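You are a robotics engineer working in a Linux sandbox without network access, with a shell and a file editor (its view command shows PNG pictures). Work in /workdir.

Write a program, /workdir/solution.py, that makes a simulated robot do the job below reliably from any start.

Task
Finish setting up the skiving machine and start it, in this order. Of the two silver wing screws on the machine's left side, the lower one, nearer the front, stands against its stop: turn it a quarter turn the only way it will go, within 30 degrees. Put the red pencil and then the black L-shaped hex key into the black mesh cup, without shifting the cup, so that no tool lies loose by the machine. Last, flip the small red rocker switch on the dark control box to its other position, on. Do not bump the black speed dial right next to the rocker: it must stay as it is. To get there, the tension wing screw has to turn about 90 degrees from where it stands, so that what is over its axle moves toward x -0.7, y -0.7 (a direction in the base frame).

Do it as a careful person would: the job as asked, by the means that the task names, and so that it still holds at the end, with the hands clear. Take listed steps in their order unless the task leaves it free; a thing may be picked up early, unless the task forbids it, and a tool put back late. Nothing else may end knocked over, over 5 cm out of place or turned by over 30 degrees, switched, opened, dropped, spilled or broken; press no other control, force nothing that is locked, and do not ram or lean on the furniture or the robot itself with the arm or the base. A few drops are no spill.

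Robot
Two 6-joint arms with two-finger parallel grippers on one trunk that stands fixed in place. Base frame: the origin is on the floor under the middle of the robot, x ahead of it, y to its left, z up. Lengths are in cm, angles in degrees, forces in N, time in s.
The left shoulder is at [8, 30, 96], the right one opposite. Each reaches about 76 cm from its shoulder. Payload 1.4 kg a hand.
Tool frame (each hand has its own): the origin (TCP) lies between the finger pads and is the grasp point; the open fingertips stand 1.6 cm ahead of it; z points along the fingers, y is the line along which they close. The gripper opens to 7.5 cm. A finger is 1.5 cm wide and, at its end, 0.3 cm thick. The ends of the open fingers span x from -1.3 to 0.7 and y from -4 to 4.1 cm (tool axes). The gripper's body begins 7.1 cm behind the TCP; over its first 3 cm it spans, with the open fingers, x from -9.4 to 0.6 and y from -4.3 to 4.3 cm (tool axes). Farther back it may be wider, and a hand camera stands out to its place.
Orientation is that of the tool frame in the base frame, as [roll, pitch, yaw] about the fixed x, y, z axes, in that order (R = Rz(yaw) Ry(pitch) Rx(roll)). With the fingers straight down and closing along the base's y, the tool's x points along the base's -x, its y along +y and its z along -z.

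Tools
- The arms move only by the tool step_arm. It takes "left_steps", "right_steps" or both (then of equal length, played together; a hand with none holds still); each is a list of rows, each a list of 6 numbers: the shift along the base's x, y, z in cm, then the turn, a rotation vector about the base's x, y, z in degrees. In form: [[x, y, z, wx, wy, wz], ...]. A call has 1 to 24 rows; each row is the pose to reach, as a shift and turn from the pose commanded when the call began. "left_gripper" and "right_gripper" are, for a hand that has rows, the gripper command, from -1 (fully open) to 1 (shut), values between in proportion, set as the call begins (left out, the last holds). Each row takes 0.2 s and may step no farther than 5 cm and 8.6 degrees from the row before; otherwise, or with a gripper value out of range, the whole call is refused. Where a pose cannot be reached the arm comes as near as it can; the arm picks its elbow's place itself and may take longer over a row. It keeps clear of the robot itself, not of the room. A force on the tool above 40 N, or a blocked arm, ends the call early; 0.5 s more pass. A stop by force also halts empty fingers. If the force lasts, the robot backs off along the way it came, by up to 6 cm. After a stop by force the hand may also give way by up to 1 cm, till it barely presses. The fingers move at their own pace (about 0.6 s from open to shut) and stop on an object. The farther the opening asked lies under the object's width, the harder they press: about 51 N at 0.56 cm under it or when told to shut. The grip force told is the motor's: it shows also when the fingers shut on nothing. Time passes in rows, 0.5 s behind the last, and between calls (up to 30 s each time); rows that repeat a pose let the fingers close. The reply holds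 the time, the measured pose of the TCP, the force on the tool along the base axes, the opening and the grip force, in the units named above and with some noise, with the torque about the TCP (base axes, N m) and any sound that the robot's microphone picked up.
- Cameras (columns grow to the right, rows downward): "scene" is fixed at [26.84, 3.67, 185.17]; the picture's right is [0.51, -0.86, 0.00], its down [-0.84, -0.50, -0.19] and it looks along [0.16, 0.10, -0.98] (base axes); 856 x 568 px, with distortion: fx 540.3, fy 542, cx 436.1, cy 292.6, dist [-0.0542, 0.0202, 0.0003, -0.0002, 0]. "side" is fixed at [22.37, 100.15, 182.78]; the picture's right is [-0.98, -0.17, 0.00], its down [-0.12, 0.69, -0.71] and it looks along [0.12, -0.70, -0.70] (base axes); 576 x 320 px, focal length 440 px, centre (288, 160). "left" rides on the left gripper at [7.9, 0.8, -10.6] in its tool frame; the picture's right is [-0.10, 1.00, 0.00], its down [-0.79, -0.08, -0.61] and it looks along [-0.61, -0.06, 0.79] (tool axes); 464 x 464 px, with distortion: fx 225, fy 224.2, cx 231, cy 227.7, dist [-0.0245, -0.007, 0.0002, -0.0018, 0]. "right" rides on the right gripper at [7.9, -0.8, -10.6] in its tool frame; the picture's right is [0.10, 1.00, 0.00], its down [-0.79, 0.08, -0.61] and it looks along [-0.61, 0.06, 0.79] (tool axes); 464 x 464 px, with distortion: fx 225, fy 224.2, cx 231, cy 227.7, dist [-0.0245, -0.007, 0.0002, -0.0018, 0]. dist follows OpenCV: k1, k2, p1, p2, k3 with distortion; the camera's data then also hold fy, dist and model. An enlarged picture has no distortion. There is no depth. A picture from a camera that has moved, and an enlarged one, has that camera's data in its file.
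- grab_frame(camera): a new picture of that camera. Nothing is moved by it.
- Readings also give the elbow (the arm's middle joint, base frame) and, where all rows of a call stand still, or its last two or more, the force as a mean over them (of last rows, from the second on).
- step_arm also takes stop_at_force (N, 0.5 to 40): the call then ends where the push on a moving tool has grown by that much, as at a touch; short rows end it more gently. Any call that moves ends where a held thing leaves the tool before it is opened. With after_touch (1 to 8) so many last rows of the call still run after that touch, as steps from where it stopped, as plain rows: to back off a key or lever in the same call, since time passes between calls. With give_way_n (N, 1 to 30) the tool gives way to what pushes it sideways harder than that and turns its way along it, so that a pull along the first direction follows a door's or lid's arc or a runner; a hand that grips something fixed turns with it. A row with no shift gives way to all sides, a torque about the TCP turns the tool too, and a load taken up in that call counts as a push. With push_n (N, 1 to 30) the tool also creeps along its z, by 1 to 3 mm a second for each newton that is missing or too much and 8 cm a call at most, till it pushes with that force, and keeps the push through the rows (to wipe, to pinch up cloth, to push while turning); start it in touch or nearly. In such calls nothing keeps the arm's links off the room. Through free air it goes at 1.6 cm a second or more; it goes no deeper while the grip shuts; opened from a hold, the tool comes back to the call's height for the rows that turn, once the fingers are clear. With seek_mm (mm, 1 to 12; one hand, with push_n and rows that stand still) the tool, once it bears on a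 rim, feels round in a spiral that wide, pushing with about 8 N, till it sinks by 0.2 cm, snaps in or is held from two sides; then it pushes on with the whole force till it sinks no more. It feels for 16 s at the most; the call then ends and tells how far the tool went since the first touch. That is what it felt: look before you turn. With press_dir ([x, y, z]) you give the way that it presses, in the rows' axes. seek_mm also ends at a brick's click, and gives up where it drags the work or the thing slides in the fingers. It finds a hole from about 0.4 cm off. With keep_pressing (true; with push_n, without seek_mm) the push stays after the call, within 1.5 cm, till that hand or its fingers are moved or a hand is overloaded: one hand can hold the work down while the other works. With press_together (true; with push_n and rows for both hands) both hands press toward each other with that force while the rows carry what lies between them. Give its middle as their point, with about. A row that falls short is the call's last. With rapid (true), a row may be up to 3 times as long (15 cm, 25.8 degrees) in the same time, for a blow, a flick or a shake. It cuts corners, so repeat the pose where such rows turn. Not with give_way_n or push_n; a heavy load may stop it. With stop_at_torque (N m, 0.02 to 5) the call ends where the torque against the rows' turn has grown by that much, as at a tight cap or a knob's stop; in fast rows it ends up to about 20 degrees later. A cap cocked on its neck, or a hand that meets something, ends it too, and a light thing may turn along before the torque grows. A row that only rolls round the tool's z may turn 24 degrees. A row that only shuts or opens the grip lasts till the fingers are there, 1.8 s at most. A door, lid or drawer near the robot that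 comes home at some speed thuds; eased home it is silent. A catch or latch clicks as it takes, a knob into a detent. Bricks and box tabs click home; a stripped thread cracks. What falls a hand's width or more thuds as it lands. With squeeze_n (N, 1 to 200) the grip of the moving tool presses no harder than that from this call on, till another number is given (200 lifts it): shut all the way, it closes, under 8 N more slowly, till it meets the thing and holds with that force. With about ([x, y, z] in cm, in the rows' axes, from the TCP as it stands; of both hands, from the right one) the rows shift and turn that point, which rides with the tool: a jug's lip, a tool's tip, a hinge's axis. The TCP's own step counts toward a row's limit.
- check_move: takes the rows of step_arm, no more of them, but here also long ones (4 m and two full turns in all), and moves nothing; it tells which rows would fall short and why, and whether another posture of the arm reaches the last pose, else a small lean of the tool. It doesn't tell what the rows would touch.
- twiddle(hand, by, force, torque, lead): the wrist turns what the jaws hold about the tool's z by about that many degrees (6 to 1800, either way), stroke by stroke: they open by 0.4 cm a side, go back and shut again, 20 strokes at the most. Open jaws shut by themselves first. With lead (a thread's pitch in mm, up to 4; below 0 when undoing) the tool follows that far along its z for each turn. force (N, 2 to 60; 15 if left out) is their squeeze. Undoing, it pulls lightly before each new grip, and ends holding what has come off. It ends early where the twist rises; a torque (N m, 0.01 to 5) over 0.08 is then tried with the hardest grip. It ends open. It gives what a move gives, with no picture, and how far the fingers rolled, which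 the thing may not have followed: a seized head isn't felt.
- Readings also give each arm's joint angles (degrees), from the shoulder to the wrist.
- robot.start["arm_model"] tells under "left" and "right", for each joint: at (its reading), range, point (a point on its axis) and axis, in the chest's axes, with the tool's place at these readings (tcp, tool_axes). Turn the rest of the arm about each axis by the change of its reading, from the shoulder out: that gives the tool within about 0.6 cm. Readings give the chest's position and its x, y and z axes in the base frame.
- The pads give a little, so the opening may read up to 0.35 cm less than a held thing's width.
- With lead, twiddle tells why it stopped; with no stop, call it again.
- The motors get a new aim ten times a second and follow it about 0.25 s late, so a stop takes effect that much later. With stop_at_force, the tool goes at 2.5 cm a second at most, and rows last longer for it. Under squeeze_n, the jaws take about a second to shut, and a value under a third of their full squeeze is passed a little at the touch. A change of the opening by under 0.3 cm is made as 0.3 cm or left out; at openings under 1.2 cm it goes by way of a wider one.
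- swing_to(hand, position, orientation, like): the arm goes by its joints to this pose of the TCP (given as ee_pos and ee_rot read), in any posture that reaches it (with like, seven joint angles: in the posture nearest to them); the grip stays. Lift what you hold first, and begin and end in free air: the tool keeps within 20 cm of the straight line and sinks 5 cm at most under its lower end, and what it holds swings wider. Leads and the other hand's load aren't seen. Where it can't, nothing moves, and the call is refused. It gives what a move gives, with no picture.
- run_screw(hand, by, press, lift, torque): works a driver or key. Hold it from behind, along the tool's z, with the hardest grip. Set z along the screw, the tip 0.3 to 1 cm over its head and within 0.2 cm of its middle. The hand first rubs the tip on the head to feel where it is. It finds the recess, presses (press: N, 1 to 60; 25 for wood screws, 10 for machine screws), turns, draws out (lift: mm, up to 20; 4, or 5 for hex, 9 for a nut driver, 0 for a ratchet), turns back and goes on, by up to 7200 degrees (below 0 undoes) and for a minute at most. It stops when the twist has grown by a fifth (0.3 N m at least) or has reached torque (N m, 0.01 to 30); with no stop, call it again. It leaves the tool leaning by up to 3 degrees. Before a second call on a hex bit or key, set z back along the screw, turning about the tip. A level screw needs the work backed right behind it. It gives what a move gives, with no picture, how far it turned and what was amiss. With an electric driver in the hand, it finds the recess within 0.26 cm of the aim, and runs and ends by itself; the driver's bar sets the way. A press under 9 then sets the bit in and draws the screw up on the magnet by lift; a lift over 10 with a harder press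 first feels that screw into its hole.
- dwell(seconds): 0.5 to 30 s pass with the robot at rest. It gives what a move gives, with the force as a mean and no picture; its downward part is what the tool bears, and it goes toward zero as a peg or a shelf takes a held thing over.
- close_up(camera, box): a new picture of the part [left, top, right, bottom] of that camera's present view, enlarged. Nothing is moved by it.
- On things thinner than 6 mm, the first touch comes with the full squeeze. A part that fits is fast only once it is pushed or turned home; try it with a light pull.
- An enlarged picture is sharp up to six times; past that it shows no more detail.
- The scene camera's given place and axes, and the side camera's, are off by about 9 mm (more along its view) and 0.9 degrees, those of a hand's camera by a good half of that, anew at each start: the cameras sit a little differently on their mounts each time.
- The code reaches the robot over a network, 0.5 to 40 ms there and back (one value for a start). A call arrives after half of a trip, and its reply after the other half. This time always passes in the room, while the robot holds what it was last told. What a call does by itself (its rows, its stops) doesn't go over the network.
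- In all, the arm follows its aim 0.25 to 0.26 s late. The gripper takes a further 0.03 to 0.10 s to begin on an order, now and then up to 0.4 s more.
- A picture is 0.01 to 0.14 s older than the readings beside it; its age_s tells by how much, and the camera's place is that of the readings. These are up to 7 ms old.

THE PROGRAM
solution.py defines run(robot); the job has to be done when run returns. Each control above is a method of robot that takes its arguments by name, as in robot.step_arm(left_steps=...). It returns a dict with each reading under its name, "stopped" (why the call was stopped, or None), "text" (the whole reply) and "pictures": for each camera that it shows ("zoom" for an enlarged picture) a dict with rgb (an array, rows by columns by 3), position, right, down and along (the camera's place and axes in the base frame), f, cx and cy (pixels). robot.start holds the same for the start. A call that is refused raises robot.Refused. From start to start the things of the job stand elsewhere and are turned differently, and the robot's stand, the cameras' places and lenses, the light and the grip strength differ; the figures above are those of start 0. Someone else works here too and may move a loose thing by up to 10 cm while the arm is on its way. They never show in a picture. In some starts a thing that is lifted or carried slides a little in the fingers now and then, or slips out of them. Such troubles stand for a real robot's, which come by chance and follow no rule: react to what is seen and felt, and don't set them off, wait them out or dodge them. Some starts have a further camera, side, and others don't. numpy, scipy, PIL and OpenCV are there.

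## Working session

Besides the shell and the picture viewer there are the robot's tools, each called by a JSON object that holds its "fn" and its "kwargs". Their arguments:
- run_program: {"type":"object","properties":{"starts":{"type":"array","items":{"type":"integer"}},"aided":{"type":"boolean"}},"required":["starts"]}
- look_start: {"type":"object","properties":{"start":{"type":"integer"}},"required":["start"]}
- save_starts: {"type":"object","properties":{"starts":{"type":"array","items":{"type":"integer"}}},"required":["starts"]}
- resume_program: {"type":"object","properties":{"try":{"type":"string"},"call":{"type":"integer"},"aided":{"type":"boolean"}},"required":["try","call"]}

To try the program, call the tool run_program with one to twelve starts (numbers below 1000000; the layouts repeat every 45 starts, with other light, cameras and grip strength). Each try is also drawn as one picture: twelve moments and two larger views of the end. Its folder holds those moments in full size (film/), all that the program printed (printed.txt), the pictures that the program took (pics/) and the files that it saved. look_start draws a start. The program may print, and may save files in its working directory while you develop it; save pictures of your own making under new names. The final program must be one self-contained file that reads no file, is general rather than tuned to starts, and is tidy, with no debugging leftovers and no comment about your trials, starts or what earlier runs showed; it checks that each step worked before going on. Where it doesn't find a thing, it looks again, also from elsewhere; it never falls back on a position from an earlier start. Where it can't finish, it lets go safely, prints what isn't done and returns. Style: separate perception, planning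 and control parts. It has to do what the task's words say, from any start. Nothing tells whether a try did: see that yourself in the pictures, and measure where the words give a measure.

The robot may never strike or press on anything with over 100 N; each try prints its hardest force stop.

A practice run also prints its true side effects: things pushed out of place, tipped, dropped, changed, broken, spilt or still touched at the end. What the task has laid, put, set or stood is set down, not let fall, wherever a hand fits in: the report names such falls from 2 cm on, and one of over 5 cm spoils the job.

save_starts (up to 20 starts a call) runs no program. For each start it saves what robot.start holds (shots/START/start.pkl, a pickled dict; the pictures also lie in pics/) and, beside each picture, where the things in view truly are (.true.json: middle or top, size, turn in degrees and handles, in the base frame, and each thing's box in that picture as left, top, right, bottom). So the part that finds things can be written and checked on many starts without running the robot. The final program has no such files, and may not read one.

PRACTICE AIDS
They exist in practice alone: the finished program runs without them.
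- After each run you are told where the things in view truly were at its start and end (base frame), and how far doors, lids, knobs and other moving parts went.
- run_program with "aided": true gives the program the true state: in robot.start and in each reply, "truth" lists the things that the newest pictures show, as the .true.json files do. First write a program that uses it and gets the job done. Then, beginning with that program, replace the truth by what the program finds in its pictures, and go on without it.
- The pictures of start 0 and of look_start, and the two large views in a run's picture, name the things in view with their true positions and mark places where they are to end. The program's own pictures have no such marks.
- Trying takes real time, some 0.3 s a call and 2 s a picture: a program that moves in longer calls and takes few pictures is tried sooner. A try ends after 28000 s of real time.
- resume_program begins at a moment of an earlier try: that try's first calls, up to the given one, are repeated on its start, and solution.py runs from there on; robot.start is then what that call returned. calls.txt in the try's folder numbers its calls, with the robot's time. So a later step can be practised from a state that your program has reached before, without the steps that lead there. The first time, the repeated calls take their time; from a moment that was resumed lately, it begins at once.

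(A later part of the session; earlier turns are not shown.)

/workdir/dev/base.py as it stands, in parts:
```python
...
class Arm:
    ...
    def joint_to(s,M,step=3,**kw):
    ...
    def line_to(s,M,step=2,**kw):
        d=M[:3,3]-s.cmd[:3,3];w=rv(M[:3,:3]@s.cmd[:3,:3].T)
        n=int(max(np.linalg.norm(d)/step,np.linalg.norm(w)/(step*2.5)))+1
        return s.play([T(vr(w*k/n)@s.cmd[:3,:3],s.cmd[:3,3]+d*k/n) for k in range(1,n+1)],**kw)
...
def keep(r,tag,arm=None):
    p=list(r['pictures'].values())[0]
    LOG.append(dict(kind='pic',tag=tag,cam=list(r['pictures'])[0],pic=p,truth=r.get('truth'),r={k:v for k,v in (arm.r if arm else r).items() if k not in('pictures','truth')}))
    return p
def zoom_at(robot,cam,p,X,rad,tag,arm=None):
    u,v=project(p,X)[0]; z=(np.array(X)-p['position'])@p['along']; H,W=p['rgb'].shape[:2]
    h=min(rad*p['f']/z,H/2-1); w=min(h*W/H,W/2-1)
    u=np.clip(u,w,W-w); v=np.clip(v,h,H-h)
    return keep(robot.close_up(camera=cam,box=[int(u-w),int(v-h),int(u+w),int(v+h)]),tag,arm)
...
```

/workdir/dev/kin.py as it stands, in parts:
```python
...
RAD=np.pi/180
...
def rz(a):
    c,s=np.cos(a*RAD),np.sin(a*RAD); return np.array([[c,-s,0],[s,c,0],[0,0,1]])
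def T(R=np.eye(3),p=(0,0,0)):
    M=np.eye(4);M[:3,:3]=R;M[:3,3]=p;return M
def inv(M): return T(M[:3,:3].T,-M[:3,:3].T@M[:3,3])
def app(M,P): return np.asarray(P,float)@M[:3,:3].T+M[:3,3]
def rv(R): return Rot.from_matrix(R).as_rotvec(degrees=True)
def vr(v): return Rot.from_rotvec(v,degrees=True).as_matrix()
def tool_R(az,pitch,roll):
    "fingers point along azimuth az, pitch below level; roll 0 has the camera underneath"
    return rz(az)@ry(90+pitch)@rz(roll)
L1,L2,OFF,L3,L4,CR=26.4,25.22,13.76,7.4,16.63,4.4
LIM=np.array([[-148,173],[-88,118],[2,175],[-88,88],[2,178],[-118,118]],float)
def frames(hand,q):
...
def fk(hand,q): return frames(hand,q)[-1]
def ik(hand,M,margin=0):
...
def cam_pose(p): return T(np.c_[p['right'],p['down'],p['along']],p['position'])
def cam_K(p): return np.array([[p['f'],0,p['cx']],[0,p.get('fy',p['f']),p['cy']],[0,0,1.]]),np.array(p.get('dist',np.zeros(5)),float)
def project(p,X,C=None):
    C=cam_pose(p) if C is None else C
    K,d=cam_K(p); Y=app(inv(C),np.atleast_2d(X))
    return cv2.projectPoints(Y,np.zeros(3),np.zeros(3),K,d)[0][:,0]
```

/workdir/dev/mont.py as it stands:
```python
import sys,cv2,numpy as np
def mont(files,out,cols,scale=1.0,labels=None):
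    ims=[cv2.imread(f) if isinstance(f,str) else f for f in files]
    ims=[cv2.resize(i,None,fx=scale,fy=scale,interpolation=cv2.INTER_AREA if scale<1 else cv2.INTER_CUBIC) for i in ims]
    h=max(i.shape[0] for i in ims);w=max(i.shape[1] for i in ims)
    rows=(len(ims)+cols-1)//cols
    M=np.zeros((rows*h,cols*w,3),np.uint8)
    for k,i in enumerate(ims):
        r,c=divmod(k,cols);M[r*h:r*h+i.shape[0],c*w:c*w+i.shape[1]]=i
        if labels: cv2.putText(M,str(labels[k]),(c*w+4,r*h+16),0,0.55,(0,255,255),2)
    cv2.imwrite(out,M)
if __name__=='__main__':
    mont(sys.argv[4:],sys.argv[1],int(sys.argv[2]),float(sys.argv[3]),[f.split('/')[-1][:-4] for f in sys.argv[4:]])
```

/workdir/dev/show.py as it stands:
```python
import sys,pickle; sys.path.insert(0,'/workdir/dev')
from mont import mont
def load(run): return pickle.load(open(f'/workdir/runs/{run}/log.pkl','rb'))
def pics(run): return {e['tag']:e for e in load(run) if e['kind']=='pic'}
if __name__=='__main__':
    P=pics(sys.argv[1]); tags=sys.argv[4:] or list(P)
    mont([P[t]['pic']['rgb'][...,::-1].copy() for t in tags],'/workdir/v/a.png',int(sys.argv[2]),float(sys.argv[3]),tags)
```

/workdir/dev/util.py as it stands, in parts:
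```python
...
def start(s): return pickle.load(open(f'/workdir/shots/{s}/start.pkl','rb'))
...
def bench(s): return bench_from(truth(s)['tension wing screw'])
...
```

View /workdir/v/a.png

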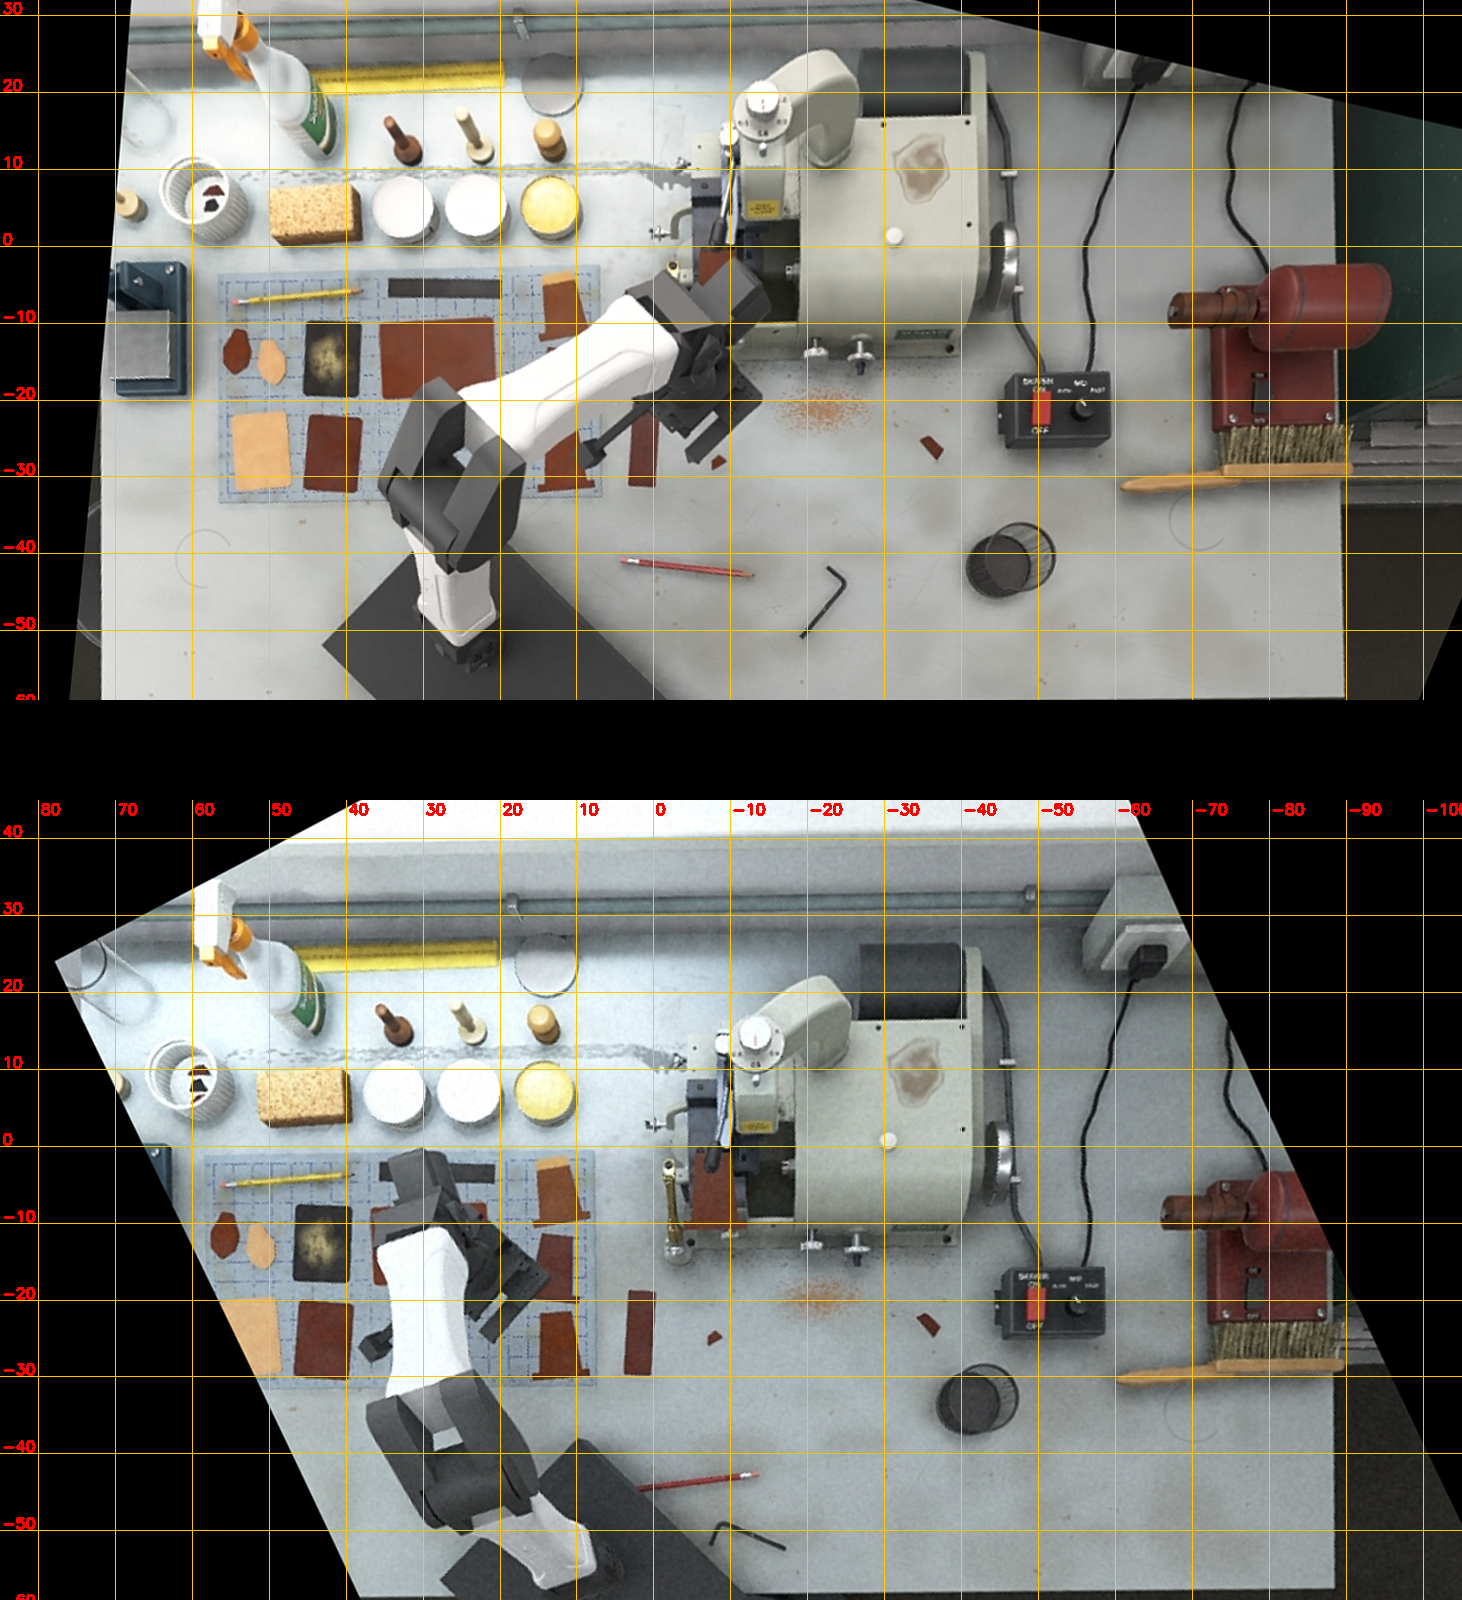

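```bash
cd /workdir; cat > dev/coll.py <<'E'
def balls(hand,q,w=7.5):
    F=frames(hand,q); s=1 if hand=='left' else -1; h=w/2
    tool=[(-.3,y*(h+.2),.9,.7) for y in(1,-1)]+[(-1,y*(h+.3),-1,1.4) for y in(1,-1)]+[(x,y*(h+.6),-3.6,1.7) for y in(1,-1) for x in(-.8,-3)]
    tool+=[(x,y*(h+.9),-6,1.5) for y in(1,-1) for x in(-.5,-3,-5.5,-8.2)]+[(x,y,-8.3,1.8) for y in(-3,0,3) for x in(-.8,-4.4,-8)]
    tool+=[(-4.4,0,z,3.3) for z in(-11,-14,-17)]+[(8.7,.9*s,-11.7,2.2),(2,.3*s,-12,1),(5,.6*s,-12,1),(-8.5,0,-10.5,2)]
    tool=np.array(tool); P=[np.c_[app(F[5],tool[:,:3]),tool[:,3]]]
    P.append(np.c_[app(F[3],[(0,0,0),(-4,0,L3),(-7.5,0,L3),(-4,0,3)]),[4,3.8,3.8,3.5]])
    P.append(np.c_[app(F[2],[(-6,0,z) for z in(3,8,13,18,22)]),[4]*5])
    return np.vstack(P)
BOXES=np.array([[-59.5,25,-88,72,0,78.4],[-17,24,-46,-4,78,92.5],[-17,10,-4,-1,78,90],[-10,14,-24,-6,78,108],[-27,-16,-58,-44,78,85],
 [-1,16,8,52,78,84],[8,16,8,36,78,90],[6,20,38,54,78,106],[-20,12,54,80,78,110],[22,60,-100,100,78,200],[-32,0,-90,-60,78,97]],float)
def clearance(hand,q,B,extra=(),w=7.5,boxes=None):
    b=balls(hand,q,w); P=app(inv(B),b[:,:3]); X=BOXES if boxes is None else boxes
    if len(extra): X=np.vstack([X,extra])
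    d=np.maximum(np.maximum(X[None,:,0::2]-P[:,None],P[:,None]-X[None,:,1::2]),0)
    c=(np.linalg.norm(d,axis=2)-b[:,3:]).min()
    d=np.maximum(np.maximum(np.array([-12,-42,0])-b[:,:3],b[:,:3]-np.array([15,42,90])),0)
    return min(c,(np.linalg.norm(d,axis=1)-b[:,3]).min())
def bench_truth(tr):
    w=[t for t in tr if t['name']=='tension wing screw'][0]
    a=w['axis']; yaw=np.degrees(np.arctan2(a[1],a[0]))+90
    return T(rz(round(yaw)),(w['pivot'][0],w['pivot'][1],0))
def safe_move(A,M,B,extra=(),margin=1.5,rng=np.random.default_rng(0),**kw):
    a,b=ik(A.hand,A.cmd),ik(A.hand,M)
    def ok(a,b): return all(clearance(A.hand,a+(b-a)*t,B,extra)>min(margin,clearance(A.hand,a,B,extra)-.1) for t in np.linspace(0,1,25))
    if ok(a,b): return A.joint_to(M,**kw)
    for i in range(400):
        m=np.clip((a+b)/2+rng.normal(0,5+i/15,6),LIM[:,0]+3,LIM[:,1]-3); m[2]=max(m[2],20)
        if clearance(A.hand,m,B,extra)>margin and ok(a,m) and ok(m,b):
            A.joint_to(fk(A.hand,m),**kw); return A.joint_to(M,**kw)
    print('no path'); return None
def view_pose(X,D,az,pitch,roll,s=1,ang=20):
    R=tool_R(az,pitch,roll); d=R@np.array([-np.sin(ang*RAD),0,np.cos(ang*RAD)])
    return T(R,np.array(X)-D*d-R@np.array([7.9,.8*s,-10.6]))
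E
cat > dev/e2.py <<'E'
def main(robot):
    B=bench_truth(robot.start['truth'])
    c=app(inv(B),[t for t in robot.start['truth'] if t['name']=='pen pot'][0]['centre']); extra=[[c[0]-5,c[0]+5,c[1]-5,c[1]+5,78,89]]
    rng=np.random.default_rng(1)
    L=Arm(robot,'left'); L.line_to(T(p=(-3,3,6))@L.cmd)
    for name,X,rad,N,Ds in (('w',(-3,-3,84),11,22,(20,32)),('m',(0,-20,88),28,8,(35,55)),('b',(-22,-50,83),9,6,(20,35))):
        X=app(B,X); C=[]
        while len(C)<400:
            M=view_pose(X,rng.uniform(*Ds),rng.uniform(-100,60),rng.uniform(5,90),rng.uniform(-115,115))
            q=ik('left',M,4)
            if q is not None and q[2]>20 and clearance('left',q,B,extra)>2.5: C.append(M)
        D=np.array([app(M,(7.9,.8,-10.6))-X for M in C]); D/=np.linalg.norm(D,axis=1)[:,None]
        S=[0]
        while len(S)<N: S.append(int(np.argmin((D@D[S].T).max(1))))
        for k,i in enumerate(S):
            if safe_move(L,C[i],B,extra) is None: continue
            p=keep(robot.grab_frame(camera='left'),f'{name}{k}f',L)
            zoom_at(robot,'left',p,X,rad,f'{name}{k}',L)
            if name=='w': zoom_at(robot,'left',p,app(B,(0,-1,84)),4.5,f'{name}{k}z',L)
    sc=robot.start['pictures']['scene']
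    for k,(X,r) in enumerate((((0,-20,88),22),((-4,-5,86),10),((-22,-50,83),6))):
        zoom_at(robot,'scene',sc,app(B,X),r,f'sc{k}')
        zoom_at(robot,'side',robot.start['pictures']['side'],app(B,X),r,f'sd{k}')
E
cat dev/kin.py dev/base.py dev/coll.py dev/e2.py > solution.py
```

```text
(no output)
```

{"fn": "run_program", "kwargs": {"starts": [0], "aided": true}}

```text
start 0: the program ran to its end; ended at 168 s after 152 calls; force stops 0; side effects: none; picture: runs/006_start0/film.png
truly, at the start (base frame, cm): tension wing screw middle [57.5, 49.8, 83.3], turned to -180.0 degrees (shut -180.0, open 180.0); pencil middle [30.2, 19.0, 78.4], turned -52.0 degrees; pen pot middle [58.3, -9.8, 82.9], turned 157.0 degrees; hex key middle [38.7, 3.9, 78.2], turned 4.0 degrees; skiver switch middle [74.6, 0.6, 83.1], turned to 9.0 degrees (shut 9.0, open -9.0); speed dial middle [78.1, -3.1, 83.4], turned to -45.0 degrees (shut -45.0, open 45.0); chestnut trial strip middle [37.8, 34.3, 78.1], turned -49.0 degrees; tan leather offcut middle [42.9, 25.9, 78.1], turned -15.0 degrees; roller tilt knob middle [48.5, 37.6, 82.9], turned to 0.0 degrees (shut -180.0, open 180.0); brown leather middle [53.6, 35.3, 87.9], turned to 0.6 degrees (shut 0.0, open 80.0); small knurled knob middle [54.2, 33.5, 83.9], turned to 0.0 degrees (shut -180.0, open 180.0); tan leather pocket middle [55.6, 37.3, 89.2], turned -45.0 degrees; tan leather pocket middle [29.3, 40.7, 78.4], turned -41.0 degrees; brown leather middle [27.3, 38.3, 78.4], turned to -0.0 degrees (shut 0.0, open 80.0); brown leather middle [31.3, 42.9, 78.4], turned to -0.0 degrees (shut 0.0, open 80.0); brown leather middle [57.5, 39.2, 90.4], turned to -0.5 degrees (shut 0.0, open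 80.0)
truly, at the end (base frame, cm): tension wing screw middle [57.5, 49.8, 83.3], turned to -180.0 degrees (shut -180.0, open 180.0); pencil middle [30.2, 19.0, 78.4], turned -52.0 degrees; pen pot middle [58.3, -9.8, 82.9], turned 157.0 degrees; hex key middle [38.7, 3.9, 78.2], turned 4.0 degrees; skiver switch middle [74.6, 0.6, 83.1], turned to 9.0 degrees (shut 9.0, open -9.0); speed dial middle [78.1, -3.1, 83.4], turned to -45.0 degrees (shut -45.0, open 45.0); chestnut leather offcut middle [63.7, 7.1, 78.1], turned -95.0 degrees; spindle feed knob middle [64.5, 21.4, 80.8], turned to 0.0 degrees (shut -180.0, open 180.0); wide knurled knob middle [60.8, 25.7, 81.3], turned to 0.0 degrees (shut -180.0, open 180.0); hand wheel middle [82.7, 16.3, 84.6], turned to 0.0 degrees (shut 0.0, open 360.0); tan leather offcut middle [42.9, 25.9, 78.1], turned -15.0 degrees; small knurled knob middle [54.2, 33.5, 83.9], turned to 0.0 degrees (shut -180.0, open 180.0); burnishing wheel middle [94.6, -5.5, 87.5], turned to 0.0 degrees (shut 0.0, open 360.0); bare spindle middle [65.0, 34.0, 84.6], turned to 0.0 degrees (shut 0.0, open 360.0); brown leather middle [53.6, 35.3, 87.9], turned to 0.6 degrees (shut 0.0, open 80.0); tan leather pocket middle [55.6, 37.3, 89.2], turned -45.0 degrees
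truly, parts that move: tension wing screw turns from -180 (shut) to 180 (open) degrees: -180 at the start, -180 to -180 on the way, -180 at the end; skiver switch turns from 9 (shut) to -9 (open) degrees: 9 at the start, 9 to 9 on the way, 9 at the end; speed dial turns from -45 (shut) to 45 (open) degrees: -45 at the start, -45 to -45 on the way, -45 at the end; roller tilt knob turns from -180 (shut) to 180 (open) degrees: 0 at the start, 0 to 0 on the way, 0 at the end; brown leather turns from 0 (shut) to 80 (open) degrees: 0.6 at the start, 0.6 to 0.6 on the way, 0.6 at the end; small knurled knob turns from -180 (shut) to 180 (open) degrees: 0 at the start, 0 to 0 on the way, 0 at the end; brown leather turns from 0 (shut) to 80 (open) degrees: -0 at the start, -0 to -0 on the way, -0 at the end; brown leather turns from 0 (shut) to 80 (open) degrees: -0 at the start, -0 to -0 on the way, -0 at the end
```

```bash
cd /workdir; python3 dev/show.py 006_start0 4 0.9 w0 w1 w2 w3 w4 w5 w6 w7 w8 w9 w10 w11
```

```text
(no output)
```

View /workdir/v/a.png

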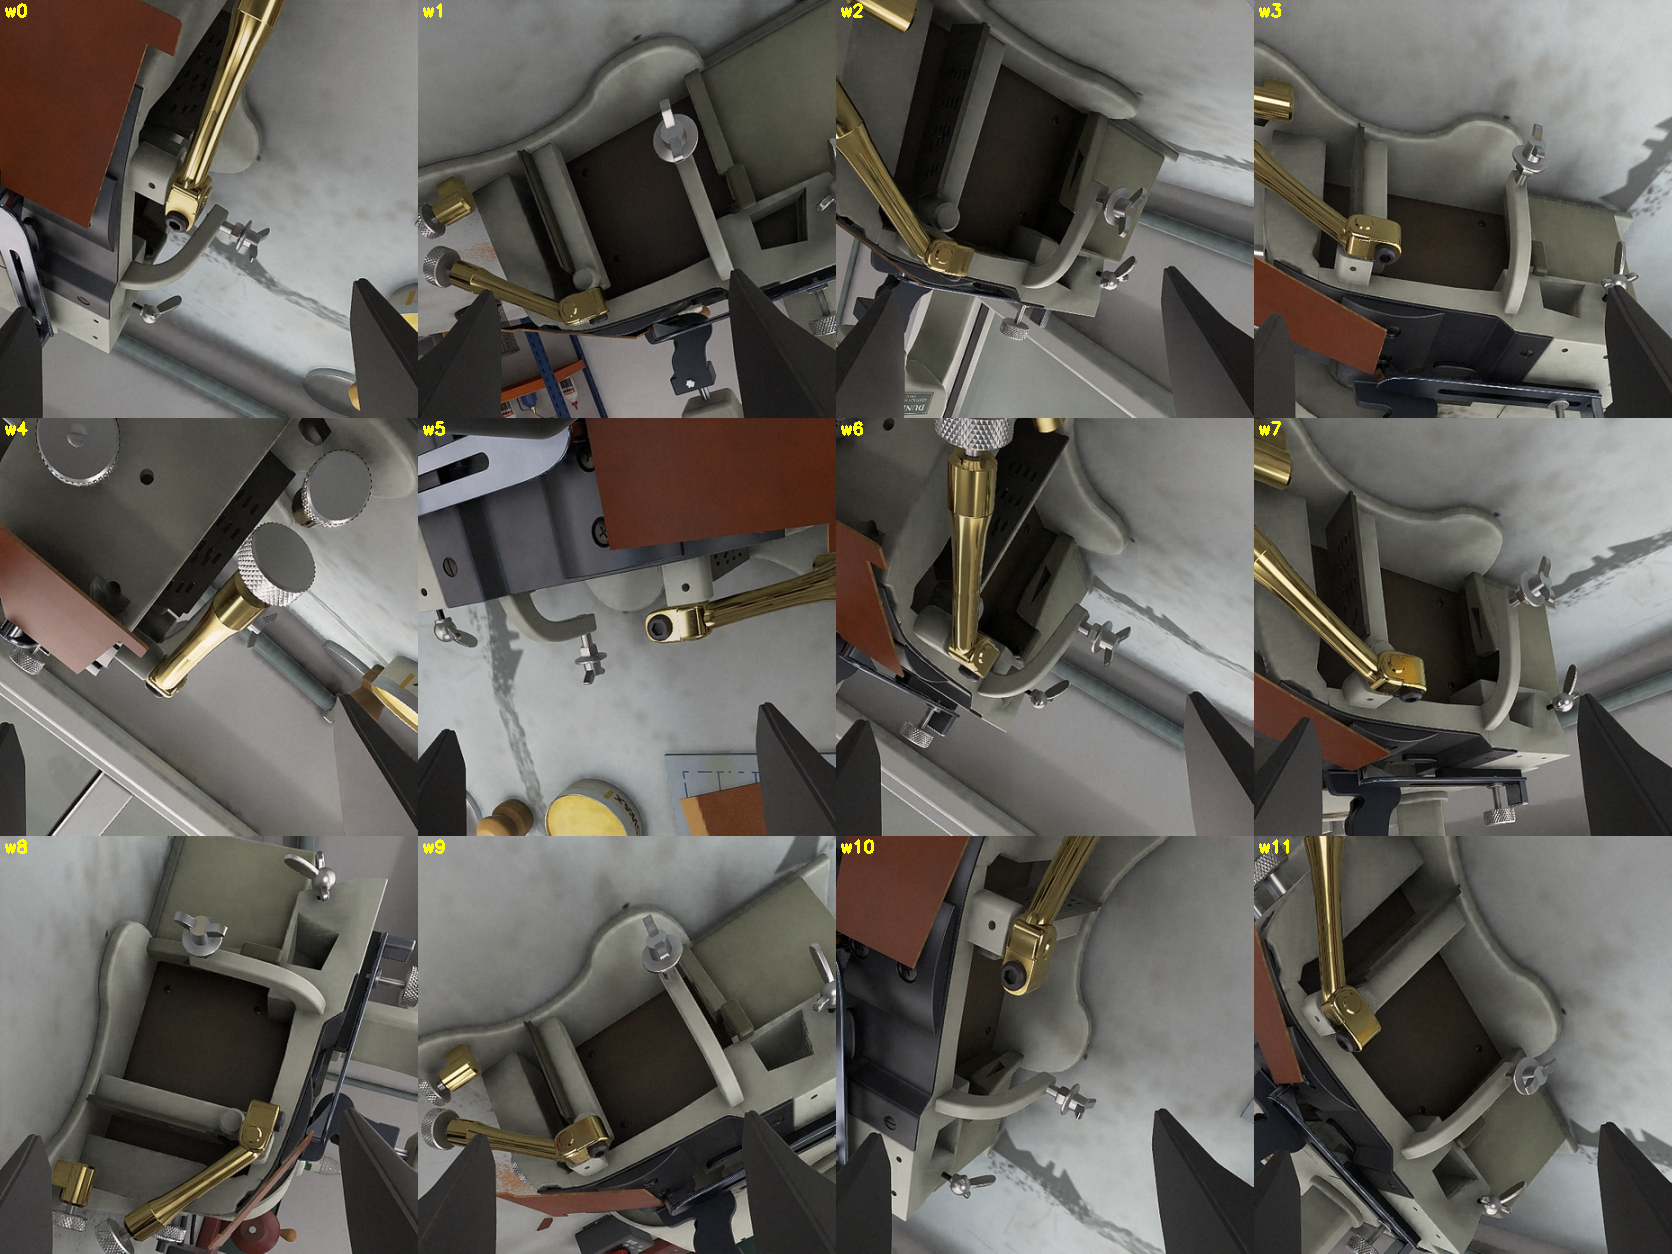

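```bash
cd /workdir; cat > dev/sfm.py <<'E'
from util import *
from scipy.optimize import least_squares
from scipy.sparse import lil_matrix
import re,itertools
def norm_pts(p,uv):
    K,d=cam_K(p); return cv2.undistortPoints(np.array(uv,float).reshape(-1,1,2),K,d)[:,0]
def feats(p):
    g=cv2.cvtColor(p['rgb'],cv2.COLOR_RGB2GRAY); g=cv2.GaussianBlur(g,(0,0),.7)
    g=cv2.createCLAHE(2,(4,4)).apply(g)
    k,d=cv2.SIFT_create(1200,contrastThreshold=.02).detectAndCompute(g,None)
    d=np.sqrt(d/d.sum(1,keepdims=True))
    return norm_pts(p,[np.array(x.pt)-.25 for x in k]),d.astype(np.float32),np.full(len(k),p['f'])
def tri(Cs,xs,w=None):
    A=np.zeros((3,3));b=np.zeros(3)
    for i,(C,x) in enumerate(zip(Cs,xs)):
        d=C[:3,:3]@np.r_[x,1];d/=np.linalg.norm(d);M=(np.eye(3)-np.outer(d,d))*(1 if w is None else w[i]);A+=M;b+=M@C[:3,3]
    return np.linalg.solve(A+1e-9*np.eye(3),b)
def skew(t): return np.array([[0,-t[2],t[1]],[t[2],0,-t[0]],[-t[1],t[0],0]])
def epi(C1,C2,x1,x2):
    M=inv(C2)@C1;E=skew(M[:3,3])@M[:3,:3];a=np.c_[x1,np.ones(len(x1))];b=np.c_[x2,np.ones(len(x2))]
    l=a@E.T;m=b@E
    return np.abs((b*l).sum(1))/np.sqrt(l[:,0]**2+l[:,1]**2+m[:,0]**2+m[:,1]**2)
def ba(C,C0,obs,X,anchors=(),iters=15):
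    ci,pi,xy,f=obs
    for it in range(iters):
        R=np.array([c[:3,:3] for c in C]);t=np.array([c[:3,3] for c in C])
        Y=np.einsum('nji,nj->ni',R[ci],X[pi]-t[ci]);z=Y[:,2:]
        r=(Y[:,:2]/z-xy)*f[:,None]; e=np.linalg.norm(r,axis=1); w=1/(1+(e/(max(1,8-it)))**2)*(z[:,0]>2)
        Jp=np.zeros((len(Y),2,3));Jp[:,0,0]=Jp[:,1,1]=1;Jp[:,:,2]=-Y[:,:2]/z;Jp*=(f[:,None]/z)[:,:,None]
        JX=Jp@R[ci].transpose(0,2,1); S=np.array([skew(y) for y in Y]); Jc=np.concatenate([Jp@S,-JX],2)
        n=len(C);m=len(X)
        U=np.zeros((n,6,6));V=np.zeros((m,3,3));gc=np.zeros((n,6));gx=np.zeros((m,3))
        W=w[:,None,None]
        np.add.at(U,ci,W*Jc.transpose(0,2,1)@Jc);np.add.at(V,pi,W*JX.transpose(0,2,1)@JX)
        np.add.at(gc,ci,np.einsum('nij,ni->nj',W*Jc,r));np.add.at(gx,pi,np.einsum('nij,ni->nj',W*JX,r))
        Wm=np.zeros((n,6,m,3));np.add.at(Wm,(ci,slice(None),pi),W*Jc.transpose(0,2,1)@JX)
        for i in range(n):
            d=np.r_[rv(C0[i][:3,:3].T@C[i][:3,:3])*RAD,C[i][:3,3]-C0[i][:3,3]];k=np.r_[[1/.05**2]*3,[1/.8**2]*3]
            U[i]+=np.diag(k);gc[i]+=k*d
        Vi=np.linalg.inv(V+1e-2*np.eye(3)); WV=np.einsum('acmi,mij->acmj',Wm,Vi).reshape(6*n,3*m);Wf=Wm.reshape(6*n,3*m)
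        H=-WV@Wf.T
        for i in range(n):H[6*i:6*i+6,6*i:6*i+6]+=U[i]
        dc=-np.linalg.solve(H,gc.ravel()-WV@gx.ravel())
        X=X-np.einsum('mij,mj->mi',Vi,gx+(Wf.T@dc).reshape(m,3))
        dc=dc.reshape(n,6);C=[T(c[:3,:3]@vr(d[:3]/RAD),c[:3,3]+d[3:]) for c,d in zip(C,dc)]
    return C,X,e
def solve(groups,C0):
    F=[[np.concatenate(a) for a in zip(*[feats(p) for p in g])] for g in groups]; n=len(F)
    raw={}
    for i,j in itertools.combinations(range(n),2):
        S=F[i][1]@F[j][1].T; a=np.argmax(S,1);b=np.argmax(S,0); k=np.arange(len(a)); best=S[k,a]
        near=np.linalg.norm(F[j][0][None]-F[j][0][a][:,None],axis=2)<.01
        S[near]=0; sec=S.max(1)
        ok=(b[a]==k)&((2-2*best)<.72*(2-2*sec))&(np.linalg.norm(F[i][0]-F[j][0][a],axis=1)>.01)
        raw[i,j]=np.c_[k[ok],a[ok]]
    C=list(C0)
    for rnd,th in enumerate((.06,.02,.004,.003)):
        ob=[];X=[]
        par={}
        def find(x):
            while par.setdefault(x,x)!=x: x=par[x]
            return x
        for (i,j),m in raw.items():
            if len(m)<5: continue
            x1,x2=F[i][0][m[:,0]],F[j][0][m[:,1]]; ok=epi(C[i],C[j],x1,x2)<th
            if rnd==0:
                if ok.sum()<12: continue
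                E,mk=cv2.findEssentialMat(x1[ok],x2[ok],np.eye(3),cv2.RANSAC,.999,.002)
                if mk is None or mk.sum()<12: continue
                ok[np.where(ok)[0]]=mk[:,0]>0
            if ok.sum()<5: continue
            for a,b in m[ok]: par[find((i,a))]=find((j,b))
        tr={}
        for x in par: tr.setdefault(find(x),[]).append(x)
        for t in tr.values():
            if len({c for c,_ in t})<(3 if rnd else 2): continue
            P=tri([C[c] for c,_ in t],[F[c][0][k] for c,k in t])
            if min(app(inv(C[c]),P)[2] for c,_ in t)<10 or np.linalg.norm(P-(-10,-10,80))>90 or P[2]<72: continue
            for c,k in t: ob.append((c,len(X),*F[c][0][k],F[c][2][k]))
            X.append(P)
        ob=np.array(ob);obs=(ob[:,0].astype(int),ob[:,1].astype(int),ob[:,2:4],ob[:,4])
        C,X,e=ba(C,C0,obs,np.array(X))
        print(rnd,len(X),len(e),np.median(e),(e<2).mean(),np.bincount(obs[0][e<2],minlength=n))
    good=np.bincount(obs[1],e>2,len(X))==0
    return C,X[good]
if __name__=='__main__':
    P=pics('006_start0');B=bench(0)
    G={}
    for t,e in P.items():
        k=t[:2] if t[:2] in('sc','sd') else re.match(r'[a-z]\d+',t).group()
        G.setdefault(k,[]).append(t)
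    C0=[inv(B)@cam_pose(P[g[0]]['pic']) for g in G.values()]
    C,X=solve([[P[t]['pic'] for t in g] for g in G.values()],C0)
    pickle.dump(dict(C={t:c for g,c in zip(G.values(),C) for t in g},X=X),open('/workdir/dev/sfm0.pkl','wb'))
    for k,a,b in zip(G,C0,C): print(k,b[:3,3]-a[:3,3],rv(b[:3,:3]@a[:3,:3].T),end=' ; ')
E
cd dev; time python3 sfm.py
```

```text
0 4094 12141 0.33923335066065907 0.8890536199654064 [392 215 258 313  71 336 429 450 281 381 536 363 446 642 347 422 215 363 222 289 269 177 210 276 246 269  92 332 125 157  75 179 127 177  22  39 645 406]
1 2212 11478 0.7580889601390497 0.6508973688795957 [293 164 172 242  60 241 254 310 205 269 414 252 342 487 252 272 163 254 183 174 176 136 147 197 159 193  62 249  79  90  41  97  83 116  17  29 404 193]
2 1612 8185 0.4950877404155163 0.8549786194257789 [295 141 133 236  32 228 240 301 187 246 419 241 346 485 255 264 165 231 172 143 170 118 137 176 163 166  46 249  66  69  33  87  73 112   9   4 377 183]
3 1526 7608 0.4652918808511003 0.8827549947423764 [285 130 132 221  31 224 232 286 180 230 413 239 341 472 242 251 152 218 164 136 161 107 132 168 156 151  37 234  56  58  32  88  70 112  10   4 381 180]
w0 [ 0.74  0.79 -0.16] [ 0.46 -0.69  0.16] ; w1 [-0.72 -0.61  0.11] [ 0.01 -0.6  -0.54] ; w2 [ 0.33 -0.03  0.4 ] [-0.36 -0.42  1.16] ; w3 [ 0.26 -0.47 -0.29] [ 0.05 -0.46 -0.12] ; w4 [0.23 0.81 0.58] [ 0.4  -0.85  1.13] ; w5 [-0.01  1.43 -0.83] [ 0.76 -0.48  0.08] ; w6 [0.54 0.42 0.37] [ 0.01 -0.46  0.95] ; w7 [ 0.37 -0.32  0.24] [ 0.12 -0.51  0.45] ; w8 [-1.27 -0.7  -0.09] [-0.15 -0.03  0.55] ; w9 [-0.73 -0.44 -0.2 ] [-0.08 -0.31 -0.07] ; w10 [ 0.75  0.67 -1.12] [ 0.32 -0.71 -0.26] ; w11 [ 0.77 -0.05 -0.67] [ 0.08 -0.49 -0.37] ; w12 [ 0.33  1.4  -0.93] [ 0.64 -0.51  0.56] ; w13 [ 0.81  0.66 -0.8 ] [ 0.32 -0.52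  0.22] ; w14 [-0.91 -0.66 -0.06] [ 0.12 -0.05 -0.1 ] ; w15 [ 0.69  0.16 -0.15] [-0.11 -0.45  1.01] ; w16 [ 0.59  1.18 -0.02] [ 0.51 -0.65  0.36] ; w17 [ 0.65  0.07 -0.45] [ 0.03 -0.4   0.45] ; w18 [ 0.66  0.99 -0.18] [ 0.2  -0.41  1.12] ; w19 [ 0.13 -0.04  0.71] [-0.29 -0.54  1.02] ; w20 [-0.83 -0.72 -0.12] [-0.07 -0.34 -0.61] ; w21 [-0.06 -0.49  0.42] [-0.31 -0.32  0.63] ; m0 [ 0.64 -0.28  0.41] [ 0.15 -1.28 -0.2 ] ; m1 [-1.45 -0.47 -0.33] [-0.13 -0.13  0.68] ; m2 [-0.92 -0.46 -0.4 ] [ 0.02 -0.42  0.04] ; m3 [-0.15 -0.33  0.84] [-0.26 -0.72  0.79] ; m4 [0.18 0.65 0.74] [ 0.51 -1.2   0.91] ; m5 [ 0.87  0.17 -0.27] [ 0.17 -0.85  0.49] ; m6 [ 0.03 -0.49  0.98] [ 0.42 -1.01  0.4 ] ; m7 [0.26 0.9  0.1 ] [ 0.65 -1.14 -0.08] ; b0 [ 0.29 -0.92  0.28] [ 0.04 -1.8   0.77] ; b1 [-1.76 -0.82 -0.26] [ 0.27 -0.98  0.16] ; b2 [ 0.58 -0.03 -0.96] [ 0.84 -1.5   0.66] ; b3 [-1.37 -1.29 -0.59] [ 0.51 -1.06  0.22] ; b4 [-1.06 -0.74  0.7 ] [-0.12 -0.17  0.09] ; b5 [ 0.59 -0.05 -0.03] [-0.02 -1.6   0.54] ; sc [-0.58 -1.02  1.26] [ 1.3  -0.28 -0.3 ] ; sd [0.52 1.12 0.77] [-0.22  0.65  0.46] ; 
real	5m1.191s
user	5m43.765s
sys	0m40.732s
```

```bash
cd /workdir; cat >> dev/util.py <<'E'
def plane_view(p,C,O,U,V,ur,vr_,res,step=1,gain=1.0,lines=True):
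    "picture on the plane O+uU+vV; u to the right, v up"
    us=np.arange(ur[0],ur[1],res)+res/2; vs=np.arange(vr_[1],vr_[0],-res)-res/2
    A,Bv=np.meshgrid(us,vs); P=np.array(O)+A.reshape(-1,1)*np.array(U,float)+Bv.reshape(-1,1)*np.array(V,float)
    uv=project(p,P,C).reshape(*A.shape,2).astype(np.float32)
    im=cv2.remap(p['rgb'][...,::-1].copy(),uv[...,0],uv[...,1],cv2.INTER_CUBIC)
    im=(255*(im/255.)**(1/gain)).astype(np.uint8)
    o=im.copy()
    for u in np.arange(np.ceil(ur[0]/step)*step,ur[1],step):
        c=int((u-ur[0])/res)
        if lines: cv2.line(o,(c,0),(c,im.shape[0]),(0,220,255),1)
        cv2.putText(im,f'{u:g}',(c+2,im.shape[0]-4),0,.4,(0,0,255),1);cv2.putText(o,f'{u:g}',(c+2,im.shape[0]-4),0,.4,(0,0,255),1)
    for v in np.arange(np.ceil(vr_[0]/step)*step,vr_[1],step):
        r=int((vr_[1]-v)/res)
        if lines: cv2.line(o,(0,r),(im.shape[1],r),(0,220,255),1)
        cv2.putText(im,f'{v:g}',(2,r-2),0,.4,(0,0,255),1);cv2.putText(o,f'{v:g}',(2,r-2),0,.4,(0,0,255),1)
    return cv2.addWeighted(im,.6,o,.4,0)
E
python3 - <<'E'
from sys import path; path.insert(0,'dev')
from util import *
S=pickle.load(open('dev/sfm0.pkl','rb'));X=S['X'];C=S['C'];P=pics('006_start0')
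m=np.abs(X[:,2]-78)<1.5
for th in (1,.5,.25,.15,.1):
    A=np.c_[X[m,:2],np.ones(m.sum())];c=np.linalg.lstsq(A,X[m,2],rcond=None)[0];r=X[:,2]-np.c_[X[:,:2],np.ones(len(X))]@c;m=np.abs(r)<th
print(c*[100,100,1],m.sum())
n=np.array([-c[0],-c[1],1]);n/=np.linalg.norm(n);R=vr(np.cross(n,[0,0,1])/RAD)
G=T(p=(0,0,78))@T(R)@T(p=(0,0,-c[2]))
S['C']={k:G@v for k,v in C.items()};S['X']=app(G,X);pickle.dump(S,open('dev/sfm1.pkl','wb'));C=S['C']
for k in C:
    if k[-1] not in 'fz': print(k,C[k][:3,3].round(0),end=' ')
ims=[plane_view(P[t]['pic'],C[t],(0,0,0),(0,-1,0),(0,0,1),(-2.5,3.5),(80.5,86.5),.015,gain=1.3) for t in('w6z','w2z','w0z','w7z')]
ims+=[plane_view(P[t]['pic'],C[t],(0,0,83.3),(0,-1,0),(1,0,0),(-2.5,3.5),(-3,3),.015,gain=1.3) for t in('w5z','w10z')]
ims+=[plane_view(P[t]['pic'],C[t],(0,0.5,0),(-1,0,0),(0,0,1),(-3,3),(80.5,86.5),.015,gain=1.3) for t in('w1z','w9z')]
ims+=[plane_view(P[t]['pic'],C[t],(0,0,82.6),(0,-1,0),(1,0,0),(42,58),(-30,-14),.04,2,gain=1.6) for t in('b0','b1','b2','sc2')]
mont(ims,'v/a.png',4)
E
```

```text
[-1.55  0.77 77.59] 329
w0 [-28.   2. 103.] w1 [ 0. 19. 90.] w2 [-20.  17.  84.] w3 [-11.  17. 107.] w4 [-34.  -5.  86.] w5 [-16.  -6. 110.] w6 [-30.  10.  90.] w7 [-19.  14.  96.] w8 [-13.  24.  90.] w9 [-2. 17. 99.] w10 [-14.   6. 106.] w11 [-13.  21.  99.] w12 [-21.   1. 109.] w13 [-20.  10. 103.] w14 [-6. 22. 94.] w15 [-23.  14.  90.] w16 [-28.  -5.  99.] w17 [-19.  21.  91.] w18 [-26.   4.  93.] w19 [-29.  14.  84.] w20 [ 2. 16. 94.] w21 [-14.  18.  84.] m0 [-38. -11. 112.] m1 [-2. 16. 96.] m2 [ -8.   4. 122.] m3 [-33.  15.  89.] m4 [-46. -27.  88.] m5 [-23.  13. 110.] m6 [-37.  -9.  87.] m7 [-30. -28. 105.] b0 [-37. -23.  89.] b1 [-15. -30. 103.] b2 [-40. -42. 101.] b3 [-32. -28. 106.] b4 [-23. -25.  86.] b5 [-49. -32.  94.] sc0 [-57. -12.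 186.] sc1 [-57. -12. 186.] sc2 [-57. -12. 186.] sd0 [ 10.  62. 184.] sd1 [ 10.  62. 184.] sd2 [ 10.  62. 184.] 
```

View /workdir/v/a.png

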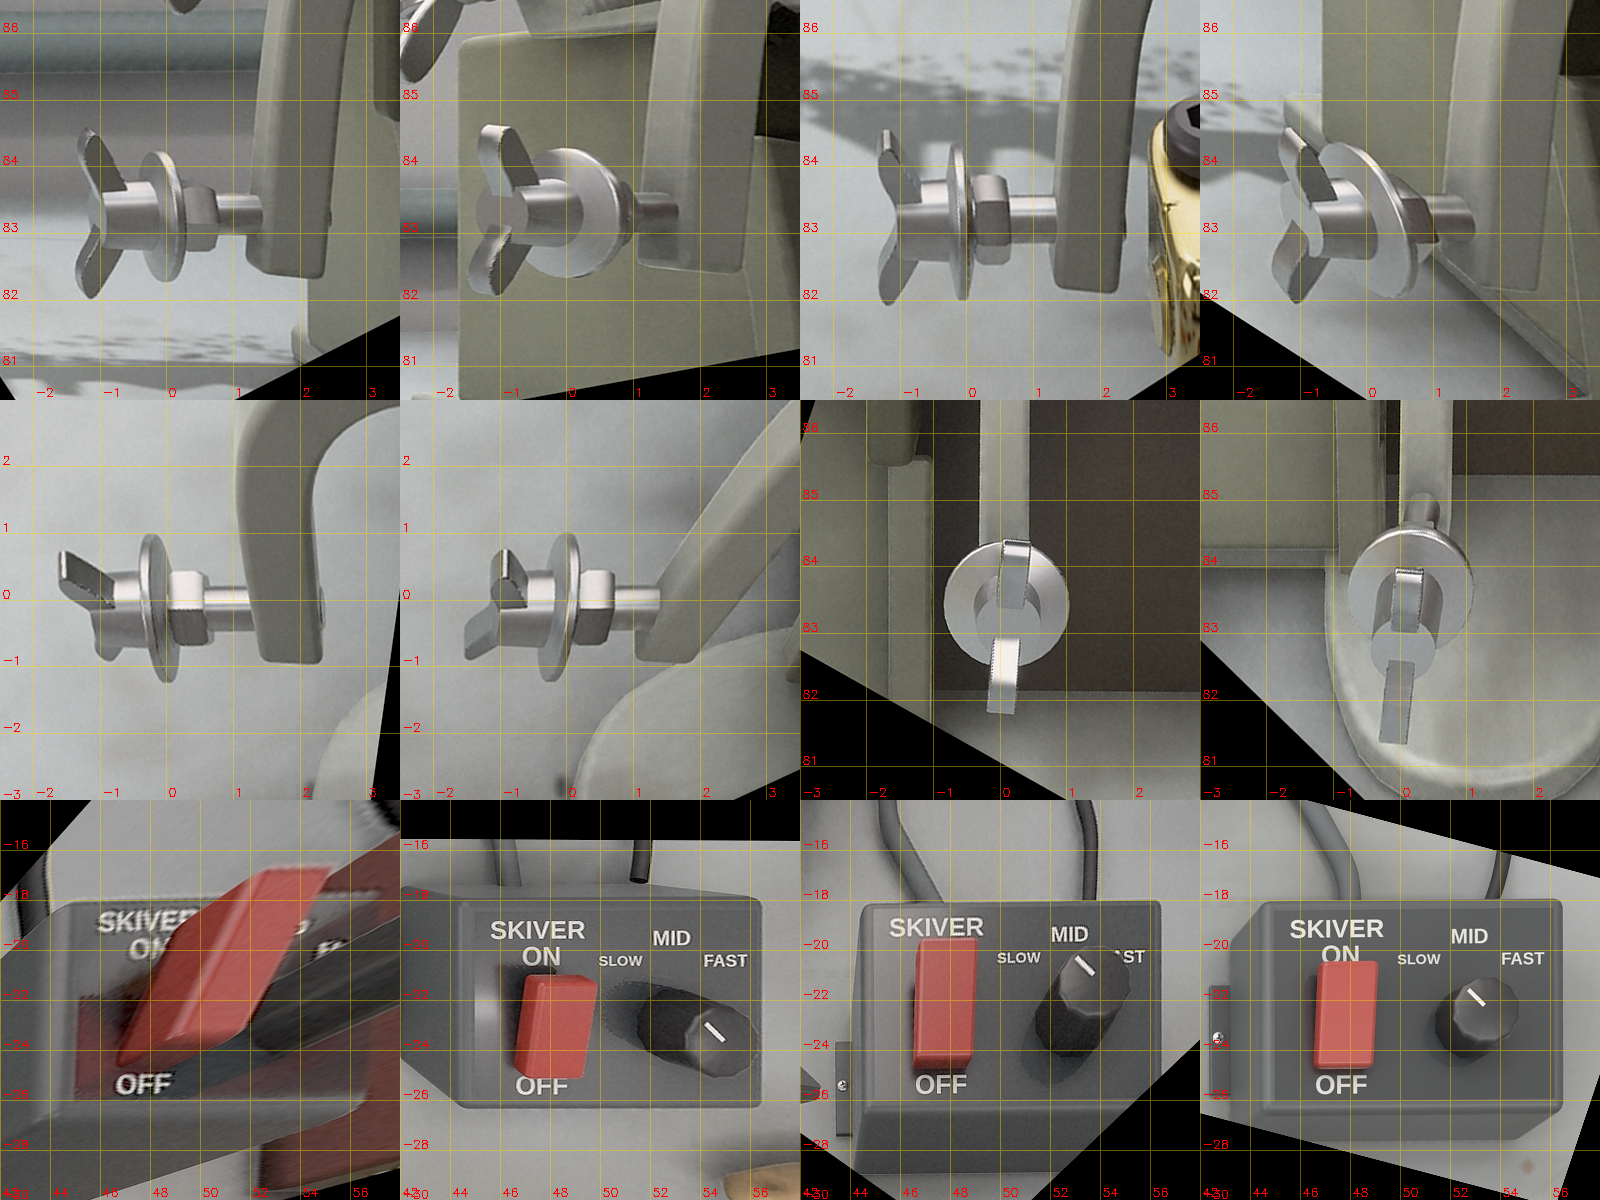

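```bash
cd /workdir; python3 - <<'E'
from sys import path; path.insert(0,'dev')
from util import *
S=pickle.load(open('dev/sfm1.pkl','rb'));X=S['X'];C=S['C'];P=pics('006_start0')
ims=[plane_view(P[t]['pic'],C[t],(0,-2.7,0),(-1,0,0),(0,0,1),(-12,20),(77,95),.04,2,gain=1.4) for t in('w8','w1')]
ims+=[plane_view(P[t]['pic'],C[t],(0,0,z),(-1,0,0),(0,1,0),(-12,20),(-14,4),.04,2,gain=1.4) for t,z in(('sc1',87.5),('w5',87.5))]
im=np.full((450,800,3),255,np.uint8);im2=im.copy()
for x,y,z in X[np.argsort(X[:,2])]:
    if z>78.7:
        c=cv2.applyColorMap(np.uint8([[np.clip((z-78)/32*255,0,255)]]),cv2.COLORMAP_JET)[0,0].tolist()
        cv2.circle(im,(int((10-y)*10),int((22-x)*9)),2,c,-1);cv2.circle(im2,(int((10-y)*10),int((115-z)*10)),2,cv2.applyColorMap(np.uint8([[np.clip((x+28)/50*255,0,255)]]),cv2.COLORMAP_JET)[0,0].tolist(),-1)
for k in range(-60,20,10):
    for i in(im,im2): cv2.line(i,((10-k)*10,0),((10-k)*10,450),(200,200,200));cv2.putText(i,str(k),((10-k)*10,445),0,.4,(0,0,0))
for k in range(-20,30,10): cv2.line(im,(0,(22-k)*9),(800,(22-k)*9),(200,200,200));cv2.putText(im,str(k),(0,(22-k)*9),0,.4,(0,0,0))
for k in range(80,115,10): cv2.line(im2,(0,(115-k)*10),(800,(115-k)*10),(200,200,200));cv2.putText(im2,str(k),(0,(115-k)*10),0,.4,(0,0,0))
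mont(ims+[im,im2],'v/a.png',2)
E
```

```text
(no output)
```

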